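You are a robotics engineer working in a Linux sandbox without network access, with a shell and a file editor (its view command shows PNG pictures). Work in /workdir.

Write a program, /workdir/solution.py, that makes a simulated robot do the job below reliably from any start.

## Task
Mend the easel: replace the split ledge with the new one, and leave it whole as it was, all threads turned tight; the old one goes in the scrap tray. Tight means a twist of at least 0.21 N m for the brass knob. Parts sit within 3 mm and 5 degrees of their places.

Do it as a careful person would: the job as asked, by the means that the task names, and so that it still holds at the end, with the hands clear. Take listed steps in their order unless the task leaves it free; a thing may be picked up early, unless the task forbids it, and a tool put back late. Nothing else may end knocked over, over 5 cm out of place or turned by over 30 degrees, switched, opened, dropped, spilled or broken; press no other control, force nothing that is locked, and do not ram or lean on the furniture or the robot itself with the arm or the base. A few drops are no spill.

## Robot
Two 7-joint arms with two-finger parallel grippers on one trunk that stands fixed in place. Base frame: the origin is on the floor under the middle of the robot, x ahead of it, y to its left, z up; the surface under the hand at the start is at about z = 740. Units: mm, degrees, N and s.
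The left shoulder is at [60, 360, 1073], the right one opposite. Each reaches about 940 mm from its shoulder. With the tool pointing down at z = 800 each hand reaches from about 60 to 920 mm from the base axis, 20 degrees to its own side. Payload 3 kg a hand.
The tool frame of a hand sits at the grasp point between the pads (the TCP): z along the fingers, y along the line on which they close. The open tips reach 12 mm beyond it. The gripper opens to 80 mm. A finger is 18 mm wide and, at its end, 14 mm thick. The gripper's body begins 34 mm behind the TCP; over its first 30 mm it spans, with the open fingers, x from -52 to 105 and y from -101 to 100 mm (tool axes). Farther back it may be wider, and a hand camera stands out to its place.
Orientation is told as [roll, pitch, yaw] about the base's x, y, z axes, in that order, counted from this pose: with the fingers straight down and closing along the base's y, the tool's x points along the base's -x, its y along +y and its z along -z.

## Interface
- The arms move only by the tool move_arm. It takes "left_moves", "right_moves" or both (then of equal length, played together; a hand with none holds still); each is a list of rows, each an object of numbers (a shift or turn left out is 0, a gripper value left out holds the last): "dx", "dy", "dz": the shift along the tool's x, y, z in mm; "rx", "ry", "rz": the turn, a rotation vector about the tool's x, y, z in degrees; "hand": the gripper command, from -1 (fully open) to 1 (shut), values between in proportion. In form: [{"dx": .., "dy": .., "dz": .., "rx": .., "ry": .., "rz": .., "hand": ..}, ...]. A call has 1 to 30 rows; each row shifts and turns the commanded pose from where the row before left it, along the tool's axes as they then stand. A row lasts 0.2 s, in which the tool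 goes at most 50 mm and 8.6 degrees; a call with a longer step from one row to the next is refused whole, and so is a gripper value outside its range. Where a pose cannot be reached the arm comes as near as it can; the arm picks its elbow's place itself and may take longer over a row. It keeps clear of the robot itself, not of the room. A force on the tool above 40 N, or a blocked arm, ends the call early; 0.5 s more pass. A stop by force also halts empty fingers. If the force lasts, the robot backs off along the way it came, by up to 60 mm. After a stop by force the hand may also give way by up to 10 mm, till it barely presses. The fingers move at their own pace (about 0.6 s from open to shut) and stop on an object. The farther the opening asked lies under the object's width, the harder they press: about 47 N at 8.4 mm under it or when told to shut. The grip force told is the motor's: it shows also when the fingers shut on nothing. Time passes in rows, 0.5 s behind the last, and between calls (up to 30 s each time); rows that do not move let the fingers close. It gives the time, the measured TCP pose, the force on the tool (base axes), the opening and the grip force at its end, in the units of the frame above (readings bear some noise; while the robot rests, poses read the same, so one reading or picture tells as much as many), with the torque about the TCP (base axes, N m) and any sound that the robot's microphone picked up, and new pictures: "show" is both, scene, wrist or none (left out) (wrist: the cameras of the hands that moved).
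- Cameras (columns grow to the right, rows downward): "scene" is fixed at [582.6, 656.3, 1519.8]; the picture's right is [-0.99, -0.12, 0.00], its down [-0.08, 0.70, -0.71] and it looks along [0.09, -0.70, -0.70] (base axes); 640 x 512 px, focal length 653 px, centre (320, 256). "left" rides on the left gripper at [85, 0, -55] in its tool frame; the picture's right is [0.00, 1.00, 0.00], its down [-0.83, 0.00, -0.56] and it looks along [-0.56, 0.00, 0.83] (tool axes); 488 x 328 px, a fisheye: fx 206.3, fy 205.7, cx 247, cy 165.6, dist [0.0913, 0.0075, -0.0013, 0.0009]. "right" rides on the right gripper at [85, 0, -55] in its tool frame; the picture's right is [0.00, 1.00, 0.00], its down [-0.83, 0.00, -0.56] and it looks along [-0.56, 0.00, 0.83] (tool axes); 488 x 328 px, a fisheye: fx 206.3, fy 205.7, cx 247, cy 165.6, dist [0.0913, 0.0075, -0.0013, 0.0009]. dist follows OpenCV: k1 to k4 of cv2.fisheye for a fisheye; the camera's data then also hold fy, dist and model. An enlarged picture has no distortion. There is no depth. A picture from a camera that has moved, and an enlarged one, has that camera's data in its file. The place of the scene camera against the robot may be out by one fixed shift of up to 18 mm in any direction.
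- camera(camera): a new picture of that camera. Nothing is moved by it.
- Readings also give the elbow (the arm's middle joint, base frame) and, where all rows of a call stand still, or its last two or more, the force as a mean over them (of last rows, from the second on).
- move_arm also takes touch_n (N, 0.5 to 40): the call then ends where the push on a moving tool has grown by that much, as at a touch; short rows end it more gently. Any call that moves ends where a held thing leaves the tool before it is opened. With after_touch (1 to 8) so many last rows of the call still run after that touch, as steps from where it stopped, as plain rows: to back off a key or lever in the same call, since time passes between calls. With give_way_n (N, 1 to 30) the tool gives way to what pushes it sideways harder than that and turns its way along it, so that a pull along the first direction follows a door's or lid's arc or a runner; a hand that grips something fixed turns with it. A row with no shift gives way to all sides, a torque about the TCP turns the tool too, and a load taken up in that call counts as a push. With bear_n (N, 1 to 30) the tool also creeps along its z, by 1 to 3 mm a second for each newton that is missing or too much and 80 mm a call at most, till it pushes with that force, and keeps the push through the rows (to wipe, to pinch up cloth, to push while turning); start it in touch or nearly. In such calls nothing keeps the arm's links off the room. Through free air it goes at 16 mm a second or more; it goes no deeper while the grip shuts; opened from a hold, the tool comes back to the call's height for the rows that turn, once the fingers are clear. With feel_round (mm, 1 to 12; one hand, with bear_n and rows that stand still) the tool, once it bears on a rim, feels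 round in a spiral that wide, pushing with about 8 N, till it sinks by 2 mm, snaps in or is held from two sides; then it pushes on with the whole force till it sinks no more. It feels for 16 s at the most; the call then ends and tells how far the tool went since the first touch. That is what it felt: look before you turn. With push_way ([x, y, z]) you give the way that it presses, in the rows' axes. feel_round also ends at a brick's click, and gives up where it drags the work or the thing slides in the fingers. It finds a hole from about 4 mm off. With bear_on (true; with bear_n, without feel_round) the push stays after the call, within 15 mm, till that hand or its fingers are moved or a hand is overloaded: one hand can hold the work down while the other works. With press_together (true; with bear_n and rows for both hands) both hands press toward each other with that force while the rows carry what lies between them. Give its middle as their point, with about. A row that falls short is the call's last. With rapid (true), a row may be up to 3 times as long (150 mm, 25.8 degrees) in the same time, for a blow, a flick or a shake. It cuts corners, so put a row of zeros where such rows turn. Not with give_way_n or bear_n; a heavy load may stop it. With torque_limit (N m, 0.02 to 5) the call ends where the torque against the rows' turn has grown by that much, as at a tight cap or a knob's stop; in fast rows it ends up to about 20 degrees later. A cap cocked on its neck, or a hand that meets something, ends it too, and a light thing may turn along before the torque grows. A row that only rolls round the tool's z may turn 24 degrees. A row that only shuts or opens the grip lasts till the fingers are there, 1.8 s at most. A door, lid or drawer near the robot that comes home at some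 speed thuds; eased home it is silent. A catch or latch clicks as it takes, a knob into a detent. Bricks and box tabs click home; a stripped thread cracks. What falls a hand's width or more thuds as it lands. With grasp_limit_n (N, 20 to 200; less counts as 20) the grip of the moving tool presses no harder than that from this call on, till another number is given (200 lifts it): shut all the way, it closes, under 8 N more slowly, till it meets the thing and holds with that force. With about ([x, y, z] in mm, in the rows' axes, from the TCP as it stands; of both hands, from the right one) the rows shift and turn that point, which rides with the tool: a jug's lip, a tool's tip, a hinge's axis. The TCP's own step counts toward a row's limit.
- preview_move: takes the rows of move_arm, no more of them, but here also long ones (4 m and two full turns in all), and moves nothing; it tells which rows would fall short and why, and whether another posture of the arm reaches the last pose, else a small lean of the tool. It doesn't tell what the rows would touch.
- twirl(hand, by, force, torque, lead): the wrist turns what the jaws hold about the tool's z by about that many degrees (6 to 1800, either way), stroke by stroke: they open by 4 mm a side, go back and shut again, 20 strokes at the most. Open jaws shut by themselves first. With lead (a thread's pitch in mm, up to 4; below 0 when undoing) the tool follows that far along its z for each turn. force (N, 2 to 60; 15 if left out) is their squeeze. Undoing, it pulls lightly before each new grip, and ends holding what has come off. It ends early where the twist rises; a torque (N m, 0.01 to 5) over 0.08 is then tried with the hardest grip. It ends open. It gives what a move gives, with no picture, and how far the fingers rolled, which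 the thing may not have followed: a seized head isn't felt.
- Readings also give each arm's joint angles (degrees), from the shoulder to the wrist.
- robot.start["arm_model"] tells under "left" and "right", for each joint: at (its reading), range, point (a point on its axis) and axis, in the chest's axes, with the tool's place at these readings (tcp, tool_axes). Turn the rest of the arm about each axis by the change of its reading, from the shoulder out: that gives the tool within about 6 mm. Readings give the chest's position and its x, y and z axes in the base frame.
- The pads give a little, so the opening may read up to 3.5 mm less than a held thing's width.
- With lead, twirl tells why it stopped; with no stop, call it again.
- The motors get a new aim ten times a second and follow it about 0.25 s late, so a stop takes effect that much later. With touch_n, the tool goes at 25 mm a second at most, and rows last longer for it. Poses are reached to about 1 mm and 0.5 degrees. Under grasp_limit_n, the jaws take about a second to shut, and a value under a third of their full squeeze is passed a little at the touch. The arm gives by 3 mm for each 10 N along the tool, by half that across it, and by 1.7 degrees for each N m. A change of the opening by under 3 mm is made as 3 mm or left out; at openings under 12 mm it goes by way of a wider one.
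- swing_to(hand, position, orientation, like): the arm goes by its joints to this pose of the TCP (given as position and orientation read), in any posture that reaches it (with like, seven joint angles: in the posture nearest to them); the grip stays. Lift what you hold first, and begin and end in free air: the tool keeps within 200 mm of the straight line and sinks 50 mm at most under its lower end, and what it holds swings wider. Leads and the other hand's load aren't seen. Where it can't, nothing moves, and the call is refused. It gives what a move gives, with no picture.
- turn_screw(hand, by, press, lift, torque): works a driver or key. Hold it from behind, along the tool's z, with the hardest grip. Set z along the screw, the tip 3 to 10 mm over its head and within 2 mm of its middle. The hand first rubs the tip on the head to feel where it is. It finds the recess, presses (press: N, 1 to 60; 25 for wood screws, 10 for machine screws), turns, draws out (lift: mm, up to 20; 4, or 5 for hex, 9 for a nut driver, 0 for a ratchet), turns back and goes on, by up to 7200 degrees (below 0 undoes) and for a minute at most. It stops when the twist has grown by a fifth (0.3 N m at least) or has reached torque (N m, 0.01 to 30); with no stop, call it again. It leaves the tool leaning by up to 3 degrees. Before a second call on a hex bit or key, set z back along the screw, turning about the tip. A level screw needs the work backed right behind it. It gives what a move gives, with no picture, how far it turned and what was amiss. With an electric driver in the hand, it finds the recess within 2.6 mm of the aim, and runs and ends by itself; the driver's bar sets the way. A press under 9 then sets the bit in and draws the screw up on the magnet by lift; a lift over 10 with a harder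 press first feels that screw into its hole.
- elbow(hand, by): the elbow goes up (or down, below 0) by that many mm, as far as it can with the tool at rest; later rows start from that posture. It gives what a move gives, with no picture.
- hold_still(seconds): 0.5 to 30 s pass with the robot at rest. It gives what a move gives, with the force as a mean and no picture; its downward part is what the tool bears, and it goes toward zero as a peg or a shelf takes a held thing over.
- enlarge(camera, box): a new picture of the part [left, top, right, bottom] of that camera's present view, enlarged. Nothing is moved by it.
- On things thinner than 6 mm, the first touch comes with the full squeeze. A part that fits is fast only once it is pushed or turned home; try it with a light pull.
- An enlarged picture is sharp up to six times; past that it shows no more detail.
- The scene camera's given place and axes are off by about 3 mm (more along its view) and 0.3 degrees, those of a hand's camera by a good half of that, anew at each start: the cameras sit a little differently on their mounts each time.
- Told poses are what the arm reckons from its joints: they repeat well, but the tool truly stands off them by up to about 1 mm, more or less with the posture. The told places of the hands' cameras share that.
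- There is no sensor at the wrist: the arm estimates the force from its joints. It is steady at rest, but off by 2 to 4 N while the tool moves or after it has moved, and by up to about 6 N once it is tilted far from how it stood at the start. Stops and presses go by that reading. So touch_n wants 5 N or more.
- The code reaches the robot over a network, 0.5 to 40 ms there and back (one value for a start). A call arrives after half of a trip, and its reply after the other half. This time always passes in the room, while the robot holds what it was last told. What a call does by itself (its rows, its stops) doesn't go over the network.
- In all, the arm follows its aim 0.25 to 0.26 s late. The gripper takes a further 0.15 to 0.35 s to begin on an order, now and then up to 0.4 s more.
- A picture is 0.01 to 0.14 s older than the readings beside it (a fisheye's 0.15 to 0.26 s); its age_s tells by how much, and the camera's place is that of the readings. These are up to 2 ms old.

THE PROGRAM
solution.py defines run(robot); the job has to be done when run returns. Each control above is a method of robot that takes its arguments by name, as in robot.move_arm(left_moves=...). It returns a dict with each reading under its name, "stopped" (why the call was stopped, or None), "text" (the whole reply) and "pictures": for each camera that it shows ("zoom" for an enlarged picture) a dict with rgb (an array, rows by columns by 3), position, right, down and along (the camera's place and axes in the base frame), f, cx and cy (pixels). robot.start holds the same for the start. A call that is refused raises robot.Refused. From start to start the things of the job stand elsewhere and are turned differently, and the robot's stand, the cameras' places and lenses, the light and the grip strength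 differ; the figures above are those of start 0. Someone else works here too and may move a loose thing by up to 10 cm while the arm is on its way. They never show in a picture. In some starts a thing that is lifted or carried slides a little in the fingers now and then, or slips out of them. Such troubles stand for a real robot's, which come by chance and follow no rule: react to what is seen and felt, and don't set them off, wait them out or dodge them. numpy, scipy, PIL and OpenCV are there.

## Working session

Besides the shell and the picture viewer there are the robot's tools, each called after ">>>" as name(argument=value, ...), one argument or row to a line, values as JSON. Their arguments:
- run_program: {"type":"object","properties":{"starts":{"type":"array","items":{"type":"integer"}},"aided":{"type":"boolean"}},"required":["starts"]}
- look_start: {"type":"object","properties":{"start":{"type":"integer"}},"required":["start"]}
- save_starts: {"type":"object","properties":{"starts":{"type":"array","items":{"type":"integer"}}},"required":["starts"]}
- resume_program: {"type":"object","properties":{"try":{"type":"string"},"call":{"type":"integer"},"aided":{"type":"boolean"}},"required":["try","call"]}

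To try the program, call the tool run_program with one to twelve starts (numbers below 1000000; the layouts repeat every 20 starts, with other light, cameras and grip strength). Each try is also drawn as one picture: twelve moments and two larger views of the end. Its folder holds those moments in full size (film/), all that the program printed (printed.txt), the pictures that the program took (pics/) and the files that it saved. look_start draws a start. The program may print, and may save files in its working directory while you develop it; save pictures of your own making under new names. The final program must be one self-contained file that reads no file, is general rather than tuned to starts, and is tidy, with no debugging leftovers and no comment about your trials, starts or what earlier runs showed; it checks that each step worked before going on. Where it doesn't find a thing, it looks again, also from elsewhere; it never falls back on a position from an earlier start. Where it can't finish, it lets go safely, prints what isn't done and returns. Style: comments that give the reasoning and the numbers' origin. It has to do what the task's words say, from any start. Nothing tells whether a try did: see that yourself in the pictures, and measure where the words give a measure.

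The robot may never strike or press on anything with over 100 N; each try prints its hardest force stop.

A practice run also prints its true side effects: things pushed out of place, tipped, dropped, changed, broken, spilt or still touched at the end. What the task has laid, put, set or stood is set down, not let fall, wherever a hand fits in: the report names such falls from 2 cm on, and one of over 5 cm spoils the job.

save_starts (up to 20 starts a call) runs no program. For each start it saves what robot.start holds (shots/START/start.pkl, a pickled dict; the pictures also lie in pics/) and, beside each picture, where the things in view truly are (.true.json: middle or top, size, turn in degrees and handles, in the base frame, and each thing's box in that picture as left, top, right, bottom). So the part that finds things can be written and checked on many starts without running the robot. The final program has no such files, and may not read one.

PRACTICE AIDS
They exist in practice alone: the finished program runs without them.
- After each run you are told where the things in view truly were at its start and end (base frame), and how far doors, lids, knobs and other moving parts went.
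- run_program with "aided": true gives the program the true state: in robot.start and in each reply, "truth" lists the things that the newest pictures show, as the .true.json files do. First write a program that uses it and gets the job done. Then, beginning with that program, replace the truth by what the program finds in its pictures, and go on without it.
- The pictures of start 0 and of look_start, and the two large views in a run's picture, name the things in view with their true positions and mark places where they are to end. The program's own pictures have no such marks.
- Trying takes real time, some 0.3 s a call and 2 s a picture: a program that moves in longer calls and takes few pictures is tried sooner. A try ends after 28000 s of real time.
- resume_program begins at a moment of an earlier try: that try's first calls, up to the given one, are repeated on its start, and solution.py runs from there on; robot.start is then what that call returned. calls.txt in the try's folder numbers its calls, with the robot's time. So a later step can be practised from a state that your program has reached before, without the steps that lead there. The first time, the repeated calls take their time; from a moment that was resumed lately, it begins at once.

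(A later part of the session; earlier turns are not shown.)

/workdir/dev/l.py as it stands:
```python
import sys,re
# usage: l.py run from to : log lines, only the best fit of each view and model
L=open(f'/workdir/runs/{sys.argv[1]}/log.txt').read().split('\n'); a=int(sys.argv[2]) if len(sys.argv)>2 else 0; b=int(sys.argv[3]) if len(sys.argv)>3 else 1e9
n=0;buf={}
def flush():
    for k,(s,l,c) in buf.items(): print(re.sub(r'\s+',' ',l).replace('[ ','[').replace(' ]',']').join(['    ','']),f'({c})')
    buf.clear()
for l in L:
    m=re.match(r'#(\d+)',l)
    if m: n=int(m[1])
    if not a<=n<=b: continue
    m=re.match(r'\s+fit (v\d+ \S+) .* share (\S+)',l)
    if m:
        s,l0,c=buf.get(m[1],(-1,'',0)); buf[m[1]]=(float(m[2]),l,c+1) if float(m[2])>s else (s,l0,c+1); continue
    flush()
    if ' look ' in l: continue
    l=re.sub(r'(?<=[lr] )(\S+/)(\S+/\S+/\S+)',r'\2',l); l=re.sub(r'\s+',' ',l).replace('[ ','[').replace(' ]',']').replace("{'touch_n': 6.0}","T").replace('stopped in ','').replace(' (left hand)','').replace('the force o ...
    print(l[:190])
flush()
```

```bash
cd /workdir; grep -E "^#(67|69|71|73|75|77) " runs/014_start4/log.txt; sed -n 66,80p runs/014_start4/calls.txt; python3 dev/l.py 014_start14 28 75; python3 dev/l.py 014_start8 95 160 | cut -c1-150
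```

```text
#67 384s l take_off/unscrew/reach_round/find/see_easel/go/travel/move  [ 732.7  -63.5 1004.6] [  0.3  -0.2 -75.6] F[-0.2 -1.2 -0.7] Tz -0.08 w45.8 g0.1 q7 -48  
#69 388s l take_off/unscrew/reach_round/go/travel/move  [ 732.6  -63.6 1004.9] [  0.3  -0.2 -75.6] F[-0.2 -1.6 -0.5] Tz -0.01 w45.8 g0.1 q7 -48  
#71 391s l take_off/unscrew/reach_round/find/see_easel/go/travel/move  [ 731.6  -65.8 1003.8] [  0.3  -0.2 -75.6] F[-0.2 -1.9 -0.9] Tz -0.14 w45.8 g0.0 q7 -48  
#73 392s l take_off/unscrew/reach_round/go/travel/move  [ 731.6  -65.7 1003.7] [  0.3  -0.2 -75.6] F[ 0.  -1.8 -0.6] Tz -0.14 w45.8 g0.1 q7 -48  
#75 394s l take_off/unscrew/reach_round/find/see_easel/go/travel/move  [ 731.5  -65.6 1004. ] [  0.3  -0.2 -75.6] F[-0.3 -2.4 -0.9] Tz -0.01 w45.8 g0.1 q7 -48  
#77 395s l take_off/unscrew/reach_round/go/travel/move  [733.6 -64.9 988.7] [ -0.3  -0.3 -75.6] F[-1.4 -1.3 -2.5] Tz -0.01 w45.8 g0.1 q7 -48  
66 376.0 s enlarge
67 383.7 s move_arm
68 383.8 s enlarge
69 387.5 s move_arm
70 388.3 s move_arm
71 390.8 s move_arm
72 390.8 s enlarge
73 391.9 s move_arm
74 392.6 s move_arm
75 393.6 s move_arm
76 393.6 s enlarge
77 394.9 s move_arm
78 396.9 s move_arm
79 398.6 s move_arm
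80 398.6 s enlarge
     fit v28 LEDGE [635.13 104.27 752.79] [14.4 3.65 163.02] share 0.80 moved [-2.11 -0.86 2.69] (3)
== take_off left knob
#29 57s l unscrew/reach_round/set_fingers [654.5 92.4 943.9] [-0.2 0. 75.2] F[1.5 2.1 1.2] Tz -0.13 w46.1 g0.1 q7 98 
#30 58s l go/travel/move [654.1 92.3 989.9] [-0.2 0. 75.2] F[3.3 1.1 0.8] Tz -0.02 w46.1 g0.0 q7 99 
#31 63s l go/travel/move [524.2 89.3 1004.8] [0. -0.1 -89.5] F[3.8 2.8 2.2] Tz 0.11 w46.1 g0.1 q7 -59 
     fit v32 EASEL [524. 34.79 750.1] [0. 0. 0.14] share 0.75 moved [-0.01 -0.26 0.] (1)
#33 65s l go/travel/move [523.7 90.6 990.4] [0. 0. -89.9] F[2.2 2.3 1.1] Tz 0.39 w46.1 g0.0 q7 -59 
#34 67s l reach_round/feel_to/move T [523.8 89.3 960.6] [0. -0.1 -90.] F[2.2 3.5 2.8] Tz 0.27 w46.1 g0.0 q7 -58 
#35 68s l reach_round/feel_to/move T [523.7 90.2 952.8] [-0.1 0. -89.9] F[2.5 2. 1.8] Tz 0.16 w46.1 g0.1 q7 -58 
     fit v36 KNOB [523.41 89.81 934.03] [0. 0. 0.14] share 0.93 moved [-0.46 0.02 -0.07] (3)
#37 70s l unscrew/clasp/set_fingers [523. 89.8 952.5] [0.1 0. -90.] F[0.6 2.1 0.9] Tz 0.08 w27.0 g34.7 q7 -58 
#38 72s l take_off/unscrew/roll [523.4 90.3 952.8] [-0.1 0.1 30.2] F[1.5 2. 0.3] Tz 0.11 w27.0 g35.2 q7 61 
#39 146s l take_off/unscrew {'by': -900, 'force': 20, 'lead': -1.0} [522.9 90.2 955.5] [-0.6 0.5 30.6] F[1.9 2.9 0.5] Tz 0.17 w42.3 g0.0 q7 61 ['fingers rolled: -900.0', 'strokes: 6']
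     fit v40 KNOB [524.11 90.41 936.33] [0. 0. 120.6] share 0.91 moved [1.25 0.47 -0.18] (3)
#41 148s l unscrew/centre_on/move T [523.5 90.5 955.5] [0.1 0. 30.7] F[1.4 1.9 0.1] Tz 0.12 w42.3 g0.1 q7 62 
#42 223s l take_off/unscrew {'by': -900, 'force': 20, 'lead': -1.0} [523. 90.6 958.3] [-0.9 -0.3 30.9] F[4.2 1.9 0.8] Tz 0.04 w42.3 g0.0 q7 62 ['fingers rolled: -900.0', 'strokes: 6']
     fit v43 KNOB [524.53 90.42 939.16] [0. 0. 120.9] share 0.90 moved [1.87 1.07 -1.85] (3)
#44 224s l unscrew/centre_on/move T [524.4 90.1 958.6] [0. 0. 30.8] F[1.1 0. 0.2] Tz 0.08 w42.3 g0.1 q7 62 
#45 256s l take_off/unscrew {'by': -900, 'force': 20, 'lead': -1.0} [522.6 90.1 964.1] [-0.2 0. 61.] F[2.4 1.4 0.1] Tz -0.01 w27.3 g20.8 q7 92 STOP it has come off its thread and is still he
#46 257s l unscrew/clasp/set_fingers [522.6 90.1 963.9] [-0.2 0. 61.] F[2.3 1.4 0.1] Tz 0.02 w27.0 g34.1 q7 92 
#47 258s l draw_off/feel_to/move T [522.6 90.1 967.7] [-0.2 0. 61.] F[1.5 2.2 1.6] Tz 0.12 w27.0 g34.6 q7 92 
#48 259s l withdraw/rise/move [522.7 90.1 984.1] [-0.2 0. 61.] F[2.9 0.7 0.9] Tz -0.03 w27.0 g34.4 q7 92 
== park left
#49 264s l go/travel/move [552.2 414.5 983.1] [0.1 0.1 -89.6] F[1.3 1.9 -0.2] Tz 0.08 w27.0 g34.3 q7 -95 
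#50 266s l go/travel/move [552.7 414.7 819.9] [-0.1 0.1 -90.] F[1.8 1.6 0.6] Tz 0.19 w27.0 g34.2 q7 -101 
== see_load left
     fit v51 KNOB [553.68 413.82 800.64] [0.1 0.1 0.] share 0.89 moved [1.02 -0.91 -0.26] (1)
 in hand [-0.91 1.02 0.26] [0. 0. -0.]
#52 267s l set_down/feel_to/move T [552.6 415.5 807.2] [-0.1 0.1 -90.1] F[1. 1.9 0.4] Tz 0.24 w0.0 g25.4 q7 -101 STOP row 3: the held thing left the tool; the commanded pose is now the measu
!! park Setback('the left knob slipped out of the fingers')
!! take_off Setback('the left knob slipped out of the fingers')
#53 268s l withdraw/rise/move [552.6 415.2 811.9] [-0.1 0.1 -90.1] F[2.3 2.8 -0.8] Tz -0.04 w0.0 g25.6 q7 -101 
== take_off left knob
#54 270s l go/travel/move [553.5 414.8 1050.9] [-0.1 0.1 -90.] F[1.5 2. 0.2] Tz -0.14 w0.0 g25.9 q7 -95 
     fit v55 KNOB [553.77 414.17 750.1] [0. 0. -0.1] share 0.73 moved [0.19 -0.45 0.] (5)
#56 273s l go/travel/move [554.5 413.9 838.3] [-0.1 0.1 -90.1] F[1.5 2.2 3.4] Tz 0.27 w0.0 g25.5 q7 -99 
     fit v57 KNOB [553.69 414.29 750.1] [0. 0. -0.1] share 0.98 moved [-0.08 0.12 0.] (1)
== take_off right knob
#58 275s l unscrew/reach_round/set_fingers [554.4 413.9 838.5] [-0.1 0.1 -90.1] F[1.5 2.2 3.3] Tz 0.24 w46.4 g0.2 q7 -99 
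#59 277s l go/travel/move [554. 414.4 990.3] [-0.1 0.1 -90.] F[3.7 0.9 1.5] Tz 0.19 w46.4 g0.0 q7 -96 
#60 280s l go/travel/move [523.5 -21.1 1006.1] [0.1 -0.2 -89.9] F[1. 3. 1.6] Tz 0.05 w46.4 g0.0 q7 -48 
     fit v61 EASEL [523.87 34.42 750.1] [0. 0. -0.15] share 0.77 moved [-0.14 -0.37 0.] (1)
#62 282s l go/travel/move [523.8 -20.2 990.8] [0.1 -0.3 -89.9] F[2.2 2.9 1.2] Tz 0.17 w46.4 g0.1 q7 -48 
#63 284s l reach_round/feel_to/move T [524.1 -20.8 960.5] [-0.1 0.2 -90.4] F[3.2 0.3 2.7] Tz 0.24 w46.4 g0.0 q7 -47 
#64 285s l reach_round/feel_to/move T [524.2 -20.8 953.] [-0.1 0.2 -90.4] F[2.7 1.4 2.3] Tz 0.24 w46.4 g0.0 q7 -47 
     fit v65 KNOB [524.14 -20.28 934.33] [0. 0. -0.15] share 0.91 moved [0.41 0.31 0.23] (3)
#66 287s l unscrew/clasp/set_fingers [523.1 -20.9 952.6] [0.1 0.2 -90.4] F[0.5 0.3 1.5] Tz 0.27 w27.0 g34.9 q7 -47 
#67 290s l take_off/unscrew/roll [524. -19.4 952.9] [-0.1 0.1 30.] F[0.2 4.2 2.] Tz 0.16 w27.0 g35.1 q7 68 
#68 351s l take_off/unscrew {'by': -900, 'force': 20, 'lead': -1.0} [522.5 -20. 954.4] [-0.4 0.5 59.6] F[1.8 2.3 0.6] Tz 0.22 w42.0 g0.1 q7 99 ['fingers rolled: -750.0', 'strokes: 5']
     fit v69 KNOB [523.78 -19.69 935.97] [0. 0. 149.6] share 0.92 moved [1.25 0.52 0.57] (3)
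#70 352s l unscrew/centre_on/move T [523.5 -19.9 955.] [0. 0.2 59.6] F[1.3 2.3 1.2] Tz 0.17 w42.0 g0.1 q7 99 
#71 428s l take_off/unscrew {'by': -900, 'force': 20, 'lead': -1.0} [522.2 -20.4 957.1] [-0.6 0.6 59.7] F[3.4 2.1 1.5] Tz 0.15 w42.0 g0.0 q7 100 ['fingers rolled: -900.0', 'strokes: 6']
     fit v72 KNOB [523.91 -19.58 938.64] [0. 0. 149.7] share 0.91 moved [1.64 1.1 0.54] (3)
#73 429s l unscrew/centre_on/move T [524. -19.5 957.2] [0. 0.1 59.7] F[1.7 1.4 1.2] Tz 0.11 w42.0 g0.2 q7 100 
#74 499s l take_off/unscrew {'by': -900, 'force': 20, 'lead': -1.0} [522.8 -20.1 964.3] [-0.1 -0.3 -96.3] F[1.9 1.5 -1.1] Tz -0.03 w27.3 g20.6 q7 -51 STOP it has come off its thread and is s
#75 500s l unscrew/clasp/set_fingers [522.8 -20. 964.1] [-0.1 -0.3 -96.3] F[2. 1.5 -1.1] Tz -0.04 w27.0 g34.1 q7 -51 
#95 515s l draw_off/feel_to/move T [674.3 34.3 961.7] [0. 0. -90.2] F[0. -0.3 0.] Tz -0.18 w23.1 g47.3 q7 -58 
#96 516s l withdraw/rise/move [674.3 34.2 976.9] [0. 0. -90.2] F[-0.7 0.3 1.2] Tz -0.03 w23.1 g47.3 q7 -58 
== park left
#97 519s l go/travel/move [513.4 195.1 976.8] [-0.1 0. -90.2] F[-0.3 -0.4 0.8] Tz -0.06 w23.1 g46.4 q7 -71 
#98 521s l go/travel/move [513.9 194.4 812.3] [0. 0. -90.2] F[-1. 0.2 0.8] Tz 0.04 w23.1 g46.4 q7 -66 
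== see_load left
     fit v99 CROWN [514.38 193.94 798.7] [-0.12 0.26 -0.18] share 0.92 moved [0.48 -0.4 -0.17] (1)
 in hand [-0.43 0.54 0.1] [0.26 -0.12 -0.02]
#100 524s l set_down/feel_to/move T [513.5 194.7 771.1] [0. 0. -90.2] F[-1.2 0.3 0.3] Tz 0.13 w23.1 g46.4 q7 -64 
#101 526s l set_down/feel_to/move T [513.2 194.3 761.9] [0.3 0.1 -90.3] F[-1.1 1.4 1.8] Tz 0.05 w23.1 g47.2 q7 -64 STOP row 8: touch; the commanded po
#102 527s l set_down/feel_to/move T [513.2 194.3 761.9] [0.3 0.1 -90.3] F[-1.8 0.2 2.6] Tz -0.02 w23.1 g47.0 q7 -64 STOP row 3: touch; the commanded p
#103 528s l set_down/let_go/set_fingers [513.1 194.1 761.9] [0.6 0.4 -90.3] F[-1.1 -0.5 0.2] Tz -0.02 w42.0 g0.0 q7 -63 
#104 529s l withdraw/rise/move [513.2 194.7 811.7] [0.6 0.4 -90.3] F[-1.2 -0.4 0.4] Tz 0.02 w42.0 g0.0 q7 -65 
== take_off canvas holder
#105 530s l pick/reach_round/set_fingers [513.2 194.7 811.7] [0.6 0.4 -90.3] F[-1.1 -0.4 0.5] Tz 0.02 w66.0 g0.1 q7 -65 
#106 532s l go/travel/move [513.9 195.1 976.1] [0.6 0.4 -90.3] F[0.2 0.2 1.1] Tz -0.12 w66.0 g0.1 q7 -70 
#107 535s l go/travel/move [662.3 33.7 1003.4] [0. 0.2 -90.2] F[-1. 0.3 -0.1] Tz -0.1 w66.0 g0.1 q7 -58 
     fit v108 EASEL [673.24 34.14 749.2] [0. 0. -0.3] share 0.67 moved [0.01 0.27 0.] (1)
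#109 536s l go/travel/move [662.7 34.9 938.2] [-0.1 -0.4 -90.2] F[-1. -0.3 0.1] Tz 0.0 w66.0 g0.1 q7 -58 
#110 538s l reach_round/feel_to/move T [662. 33.7 913.1] [-0.2 0.1 -90.1] F[-0.9 -0.1 1.1] Tz -0.13 w66.0 g0.0 q7 -57 
#111 540s l reach_round/feel_to/move T [662.8 34.1 906.9] [-0.1 0.1 -90.1] F[-0.8 -0.3 0.3] Tz 0.1 w66.0 g0.1 q7 -57 
     fit v112 HOLDER [673.04 33.59 888.97] [0. 0. -0.15] share 0.93 moved [-0.2 -0.55 -0.23] (3)
#113 541s l reach_round/centre_on/move T [662.1 33.6 906.1] [0.2 -0.3 -90.6] F[-0.7 0. 0.5] Tz 0.0 w66.0 g0.1 q7 -57 
#114 543s l pick/clasp/set_fingers [661.9 33.6 906.] [0.2 -0.3 -90.6] F[-0.8 -0.3 0.6] Tz 0.03 w47.3 g46.6 q7 -57 
#115 546s l draw_off/feel_to/move T [661.1 33.8 971.6] [0.2 -0.3 -90.6] F[-1.8 -0.7 0.4] Tz -0.06 w47.3 g46.4 q7 -58 
#116 547s l withdraw/rise/move [661.1 33.7 980.6] [0.2 -0.3 -90.6] F[-0.2 1.4 0.] Tz -0.14 w47.3 g47.3 q7 -58 
== park left
#117 550s l go/travel/move [535.8 365.1 982.4] [-8.8 -0.2 -90.7] F[-2.1 0.3 0.1] Tz -0.01 w47.3 g47.0 q7 -91 
#118 552s l go/travel/move [536.8 364.9 819.6] [-9.1 -0.2 -90.8] F[-1.4 -0.5 -0.4] Tz -0.08 w47.3 g46.9 q7 -90 
== see_load left
     fit v119 HOLDER [545.49 365.11 800.78] [0.09 9.45 -0.35] share 0.99 moved [0.58 0.19 -0.23] (1)
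 in hand [0.25 0.66 0.14] [0.35 0.18 -0.48]
#120 555s l set_down/feel_to/move T [536.7 364.6 777.9] [-9.1 -0.2 -90.7] F[-1.4 -0.6 0.] Tz 0.0 w47.3 g46.7 q7 -91 
#121 557s l set_down/feel_to/move T [536.8 364.4 769.6] [-8.8 -0.5 -90.8] F[-1.7 -0.2 0.6] Tz -0.14 w47.3 g46.9 q7 -91 STOP row 6: touch; the commande
#122 558s l set_down/feel_to/move T [536.9 364.5 769.6] [-8.8 -0.5 -90.8] F[-1.3 -0.1 0.4] Tz -0.2 w47.3 g47.2 q7 -91 STOP row 3: touch; the commanded
#123 559s l set_down/let_go/set_fingers [536.3 363.6 769.6] [-8.8 -0.5 -90.8] F[-1.6 0.1 0.3] Tz -0.1 w66.2 g0.0 q7 -91 
#124 560s l withdraw/rise/move [536.3 364. 818.7] [-8.8 -0.5 -90.8] F[-0.7 1.9 -0.2] Tz -0.04 w66.2 g0.1 q7 -91 
== take_off canvas
#125 562s l pick/reach_round/set_fingers [536.4 364.1 818.6] [-8.8 -0.5 -90.8] F[-0.7 1.9 -0.1] Tz -0.04 w34.1 g0.0 q7 -91 
#126 564s l go/travel/move [536.4 364.3 976.6] [-8.8 -0.5 -90.8] F[-1.3 -0.1 0.3] Tz -0.2 w34.1 g0.1 q7 -92 
#127 567s l go/travel/move [655.6 42.8 1002.6] [-0.2 0.3 -90.3] F[-1.6 -0.1 0.8] Tz -0.04 w34.1 g0.0 q7 -58 
     fit v128 EASEL [672.83 34. 749.2] [0. 0. -0.33] share 0.70 moved [-0.41 -0.14 0.] (1)
#129 568s l go/travel/move [653.2 41.4 928.] [0.1 -0.1 -90.3] F[-0.9 0.1 0.] Tz -0.02 w34.1 g0.1 q7 -57 
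#130 571s l reach_round/feel_to/move T [653.4 42.5 890.] [0.1 -0.1 -90.3] F[-1.9 0.3 0.1] Tz -0.07 w34.1 g0.2 q7 -57 
#131 572s l reach_round/feel_to/move T [653.4 42.4 882.4] [0.1 -0.1 -90.3] F[-1.1 0.6 1.] Tz -0.02 w34.1 g0.1 q7 -57 
     fit v132 CANVAS [653.33 33.37 799.11] [0. 0. -0.34] share 0.97 moved [0. -0.75 -0.09] (3)
#133 574s l reach_round/centre_on/move T [653.7 41.1 881.5] [-0.3 0.2 -90.3] F[-1.3 -0.2 0.2] Tz -0.07 w34.1 g0.1 q7 -56 
#134 575s l pick/clasp/set_fingers [653.7 41.1 881.5] [-0.3 0.2 -90.3] F[-1.4 0. 0.2] Tz -0.07 w15.6 g46.9 q7 -56 
#135 581s l draw_off/feel_to/move T [653.5 40.9 1032.6] [-0.3 0.2 -90.3] F[-1.3 -0.6 -0.9] Tz -0.16 w15.6 g46.8 q7 -58 
#136 582s l draw_off/feel_to/move T [653.5 40.9 1032.1] [-0.3 0.3 -90.3] F[-1.3 -0.5 -0.8] Tz -0.17 w15.6 g46.7 q7 -58 
#137 583s l withdraw/rise/move [653.6 40.7 1045.4] [-0.3 0.2 -90.3] F[-1.1 0.2 0.] Tz -0.03 w15.6 g47.0 q7 -58 
== park left
#138 585s l go/travel/move [513.4 42.6 1045.9] [-0.3 0.2 -90.3] F[-0.8 0.8 0.8] Tz -0.07 w15.6 g46.8 q7 -55 
#139 587s l go/travel/move [513.1 41.9 881.1] [-0.3 0.3 -90.3] F[-0.8 -0.3 0.] Tz -0.03 w15.6 g47.3 q7 -49 
== see_load left
     fit v140 CANVAS [513.26 34.75 797.92] [0.46 0.24 -0.16] share 1.00 moved [0.2 0.44 -0.78] (1)
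 in hand [0.18 0.53 0.12] [-0.06 0.16 -0.14]
#141 590s l set_down/feel_to/move T [512.6 42.8 841.] [0.1 -0.1 -90.3] F[-1.2 0. -0.4] Tz 0.06 w15.6 g47.3 q7 -48 
#142 592s l set_down/feel_to/move T [512.5 42.7 832.3] [-0.3 -0.4 -90.3] F[-1.1 -0.3 1.2] Tz -0.08 w15.6 g46.8 q7 -49 STOP row 7: touch; the commanded
#143 593s l set_down/feel_to/move T [512.5 41.6 831.6] [-0.1 0.1 -90.4] F[-1.8 -0.5 0.1] Tz 0.02 w15.6 g47.0 q7 -48 STOP row 4: touch; the commanded p
#144 594s l set_down/let_go/set_fingers [512.4 42.7 831.7] [0.3 -0.3 -90.4] F[-1. -0.5 0.1] Tz -0.08 w33.7 g0.0 q7 -48 
#145 595s l withdraw/rise/move [512.3 42.6 872.3] [0.3 -0.3 -90.4] F[-0.9 0.2 0.8] Tz -0.06 w33.7 g0.1 q7 -50 
== scrap split ledge
#146 598s l go/travel/move [575.5 334. 889.5] [-0.1 0. -90.6] F[-1.5 0.5 -0.6] Tz -0.08 w33.7 g0.0 q7 -86 
     fit v147 TRAY [566.67 -200.73 749.2] [0. 0. 0.05] share 0.76 moved [1.11 -1.31 0.] (5)
== calibrate right
#148 601s r go/travel/move [573.1 -265.2 975.4] [0.1 0.2 90.] F[-0.9 -0.3 -0.5] Tz -0.13 w80.1 g0.1 q7 -77 
#149 604s r go/travel/move [672.1 33.8 1018.6] [0. -0.1 89.9] F[-1.3 0. 0.7] Tz 0.03 w80.1 g0.0 q7 -45 
     fit v150 EASEL [672.71 35.42 751.1] [0. 0. 0.05] share 0.71 moved [-0.12 1.42 1.9] (3)
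#151 605s r go/travel/move [673.6 34.9 1021.8] [0. -0.1 89.9] F[-0.8 0. -0.5] Tz -0.23 w80.1 g0.1 q7 -45 
     fit v152 EASEL [672.33 35.06 750.63] [-0.04 -0. -0.11] share 0.72 moved [0.01 -0.85 2.91] (3)
#153 609s r go/travel/move [672.5 36. 1020.4] [0.1 0.2 180.] F[-0.7 -0.1 -0.8] Tz -0.03 w80.1 g0.0 q7 -130 
     fit v154 EASEL [671.4 34.04 748.48] [0.08 -0.02 -0.28] share 0.75 moved [-0.82 -0.04 -2.79] (3)
#155 615s r go/travel/move [672.5 35.6 1020.3] [0.2 0.1 -0.1] F[0.6 -0.5 0.] Tz 0.05 w80.1 g0.1 q7 40 
     fit v156 EASEL [674.2 34.97 749.89] [0.01 -0.16 0.09] share 0.75 moved [1.49 -0.45 -1.22] (3)
 camera [1.05 -0.47 0.03] [0. 0.03 0.] easel [672.62 34.27 749.61] [0. 0. -0.1]
#157 616s r pick/reach_round/set_fingers [672.6 35.3 1020.4] [0.2 0.1 0.] F[0.7 -0.5 -0.1] Tz 0.05 w48.0 g0.1 q7 40 
#158 620s r go/travel/move [652.3 43.3 1005.] [-0.2 0.3 90.] F[-0.5 0.2 -0.1] Tz -0.07 w48.0 g0.0 q7 -43 
     fit v159 EASEL [672.52 34.75 749.95] [0. 0. 0.24] share 0.67 moved [-0.1 0.48 0.34] (3)
!! scrap GiveUp('the hand has no room at the split ledge')
```

```bash
cd /workdir; ls; wc -l src/*; cat src/10_geometry.py src/20_parts.py
```

```text
__pycache__
dev
pics
runs
shots
solution.py
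src
start0
  170 src/10_geometry.py
   54 src/20_parts.py
  219 src/30_vision.py
  161 src/40_arm.py
  542 src/50_job.py
 1146 total
from functools import lru_cache

import cv2
import numpy as np
from scipy.spatial.transform import Rotation

# ---------------------------------------------------------------------------
# Poses are 4x4 matrices in mm; angles are in degrees.
# ---------------------------------------------------------------------------


def pose(at=(0, 0, 0), yaw=0.0, turn=None):
    T = np.eye(4)
    T[:3, :3] = Rotation.from_rotvec([0, 0, yaw] if turn is None else turn, degrees=True).as_matrix()
    T[:3, 3] = at
    return T


def inv(T):
    out = np.eye(4)
    out[:3, :3] = T[:3, :3].T
    out[:3, 3] = -T[:3, :3].T @ T[:3, 3]
    return out


def apply(T, points):
    return np.asarray(points, float) @ T[:3, :3].T + T[:3, 3]


def turn_of(T):
    return Rotation.from_matrix(T[:3, :3]).as_rotvec(degrees=True)


def yaw_of(T):
    """Heading of a part, from its long (y) axis."""
    return np.degrees(np.arctan2(-T[0, 1], T[1, 1]))


def tilt_of(T):
    return np.degrees(np.arccos(np.clip(T[2, 2], -1, 1)))


def wrap(angle):
    return (angle + 180) % 360 - 180


def shifted(T, by):
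    return pose(by) @ T


def norm(v):
    return np.linalg.norm(v, axis=-1)


class Shape:
    """A solid of boxes (x0, x1, y0, y1, z0, z1) and upright posts (x, y, r, z0, z1).

    Holes are given like posts and only add their rims to the outline.
    """

    def __init__(self, boxes=(), posts=(), holes=(), spacing=2.0):
        self.boxes = np.array(boxes, float).reshape(-1, 3, 2)
        self.posts = np.array(posts, float).reshape(-1, 5)
        self.spacing = spacing
        points, tangents = [], []
        for box in self.boxes:
            for axis in range(3):
                a, b = [k for k in range(3) if k != axis]
                for i in range(2):
                    for j in range(2):
                        run = self._spread(*box[axis])
                        P = np.zeros((len(run), 3))
                        P[:, axis], P[:, a], P[:, b] = run, box[a, i], box[b, j]
                        # A crease has solid in one or three of the four quarters round it.
                        solid = sum(self.contains(P + 0.05 * (s * np.eye(3)[a] + t * np.eye(3)[b]))
                                    for s in (-1, 1) for t in (-1, 1))
                        P = P[solid % 2 == 1]
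                        points.append(P)
                        tangents.append(np.tile(np.eye(3)[axis], (len(P), 1)))
        for x, y, r, z0, z1 in [*self.posts, *holes]:
            angle = self._spread(0, 2 * np.pi * r, 0.75) / r
            c, s = np.cos(angle), np.sin(angle)
            for z in (z0, z1):
                points.append(np.c_[x + r * c, y + r * s, 0 * c + z])
                tangents.append(np.c_[-s, c, 0 * c])
        self.points, self.tangents = np.vstack(points), np.vstack(tangents)
        self.low, self.high = self.points.min(0), self.points.max(0)
        self.middle = (self.low + self.high) / 2
        self.blocks = [*self.boxes, *(np.array([(x - r, x + r), (y - r, y + r), (z0, z1)])
                                      for x, y, r, z0, z1 in self.posts)]

    def _spread(self, start, end, density=1.0):
        n = max(1, int((end - start) / (self.spacing * density)))
        return start + (np.arange(n) + 0.5) * (end - start) / n

    def contains(self, P):
        inside = np.zeros(len(P), bool)
        for box in self.boxes:
            inside |= ((P > box[:, 0]) & (P < box[:, 1])).all(1)
        for x, y, r, z0, z1 in self.posts:
            inside |= (norm(P[:, :2] - (x, y)) < r) & (P[:, 2] > z0) & (P[:, 2] < z1)
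        return inside.astype(int)

    def distance(self, P):
        """Least distance from any of the points to the solid (0 inside)."""
        gaps = [norm(np.maximum(np.maximum(box[:, 0] - P, P - box[:, 1]), 0)).min() for box in self.boxes]
        for x, y, r, z0, z1 in self.posts:
            radial = np.maximum(norm(P[:, :2] - (x, y)) - r, 0)
            gaps.append(np.hypot(radial, np.maximum(np.maximum(z0 - P[:, 2], P[:, 2] - z1), 0)).min())
        return min(gaps)

    def hides(self, P, eye, margin):
        """Which of the points the solid, grown by the margin, hides from the eye."""
        ray = eye - P
        ray = np.where(np.abs(ray) < 1e-9, 1e-9, ray)
        hidden = np.zeros(len(P), bool)
        for box in self.boxes:
            t0, t1 = (box[:, 0] - margin - P) / ray, (box[:, 1] + margin - P) / ray
            hidden |= np.maximum(np.minimum(t0, t1).max(1), 0) < np.minimum(np.maximum(t0, t1).min(1), 1)
        for x, y, r, z0, z1 in self.posts:
            offset = P[:, :2] - (x, y)
            a = (ray[:, :2] ** 2).sum(1)
            b = (offset * ray[:, :2]).sum(1)
            square = b * b - a * ((offset ** 2).sum(1) - (r + margin) ** 2)
            root = np.sqrt(np.maximum(square, 0))
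            t0, t1 = (z0 - margin - P[:, 2]) / ray[:, 2], (z1 + margin - P[:, 2]) / ray[:, 2]
            enter = np.maximum(np.maximum((-b - root) / a, np.minimum(t0, t1)), 0)
            leave = np.minimum(np.minimum((-b + root) / a, np.maximum(t0, t1)), 1)
            hidden |= (square > 0) & (enter < leave)
        return hidden

    def outline(self, eye):
        """The edge points, with their directions, that an eye at this place sees."""
        points, tangents = [self.points], [self.tangents]
        for x, y, r, z0, z1 in self.posts:
            away = eye[:2] - (x, y)
            spread = np.arccos(min(r / max(norm(away), 1e-6), 1.0))
            z = self._spread(z0, z1, 0.75)
            for angle in np.arctan2(away[1], away[0]) + np.array([-spread, spread]):
                points.append(np.c_[0 * z + x + r * np.cos(angle), 0 * z + y + r * np.sin(angle), z])
                tangents.append(np.tile([0.0, 0.0, 1.0], (len(z), 1)))
        points, tangents = np.vstack(points), np.vstack(tangents)
        seen = ~self.hides(points, eye, -0.05)
        return points[seen], tangents[seen]


def gap(bodies, others):
    """Least distance between two lists of (shape, pose), looked at up to 60 mm."""
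    least = 60.0
    for a, A in bodies:
        for b, B in others:
            between = inv(B) @ A
            if norm(apply(between, a.middle) - b.middle) < (norm(a.high - a.low) + norm(b.high - b.low)) / 2 + least:
                least = min(least, b.distance(apply(between, a.points)), a.distance(apply(inv(between), b.points)))
    return least


def rise_to_clear(points, others, margin):
    """How far the points have to rise to pass over the (shape, pose) list by the margin."""
    rise = -np.inf
    for shape, T in others:
        local = apply(inv(T), points)[:, :2]
        for block in shape.blocks:
            over = ((local > block[:2, 0] - margin) & (local < block[:2, 1] + margin)).all(1)
            if over.any():
                top = T[2, 3] + (T[2, :3, None] * block).max(1).sum()
                rise = max(rise, top + margin - points[over, 2].min())
    return rise


# ---------------------------------------------------------------------------
# The parts, measured in enlarged pictures. Each has its origin on its
# underside, midway between the rods if it has holes for them; x points to the
# easel's back and y along it.
# ---------------------------------------------------------------------------
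ROD_Y = 55.0
STUD_TOP = 193.0
PITCH = 1.0  # of the M6 studs
BOARD_Z = 749.0  # the 9 mm work board on a table at about 740; felt more exactly later


def both(make):
    return [make(side) for side in (-1, 1)]


def span(side, near, far):
    return sorted((side * near, side * far))


# The foot's edges are rounded, so its outline lies a little inside its 110 x 170 x 16.
FOOT = Shape(boxes=[(-59.7, 49.7, -84.7, 84.7, 0.5, 15.7)] + both(lambda s: (-32, 10, *span(s, 44, 66), 15.7, 36)),
             spacing=3.0)
RODS = Shape(posts=both(lambda s: (0, s * ROD_Y, 6, 36, 170.5)) + both(lambda s: (0, s * ROD_Y, 3, 172, 192.2)))
LEDGE = Shape(boxes=[(-35, 13, -80, 80, 0, 14), (-35, -30, -80, 80, 14, 22), (-9.5, -5, -40, 40, 14, 22)]
              + both(lambda s: (-30, -12.2, *span(s, 62.2, 80), 14, 22)),
              holes=both(lambda s: (0, s * ROD_Y, 6.9, 0, 14)))
CANVAS = Shape(boxes=[(-8, 8, -60, 60, 0, 90)])
HOLDER = Shape(boxes=[(-35, 13, -72, 72, 0, 14), (-35, -30, -45, 45, -7, 0)],
               holes=both(lambda s: (0, s * ROD_Y, 6.9, 0, 14)))
CROWN = Shape(boxes=[(-12, 12, -72, 72, 0, 12)], holes=both(lambda s: (0, s * ROD_Y, 3.75, 0, 12)))
KNOB = Shape(posts=[(0, 0, 8, 0, 12), (0, 0, 13.8, 12, 22)], spacing=1.2)
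TRAY = Shape(boxes=[(-60, 60, -115, 115, 0, 3)] + both(lambda s: (*span(s, 57, 60), -115, 115, 3, 28))
             + both(lambda s: (-57, 57, *span(s, 112, 115), 3, 28)), spacing=4.0)
LITTER = Shape(boxes=[(0, 1200, -800, 800, 0, 28)], spacing=500.0)  # as high as the tray and any lying part


@lru_cache
def hand_shape(opening):
    """The gripper in its tool frame: from the data sheet, and from pictures for the fingers."""
    half = opening / 2
    return Shape(boxes=[(-20, 20, -101, 100, -50, -34), (-32, 32, -101, 100, -100, -50),  # body
                        (-52, -30, -21, 21, -92, -45), (30, 70, -8, 8, -105, -60),  # back box, camera arm
                        (66, 105, -16, 16, -75, -36)]  # camera
                 + both(lambda s: (-9, 9, *span(s, half, half + 15), -10, 12))
                 + both(lambda s: (-11, 11, *span(s, half + 4, half + 28), -34, -10)),
                 posts=[(0, 0, 45, -260, -107)], spacing=6.0)


@lru_cache
def finger_shape(opening):
    """What of the gripper can hide things from its own camera."""
    return Shape(boxes=np.delete(hand_shape(opening).boxes, [3, 4], axis=0), spacing=50.0)
```

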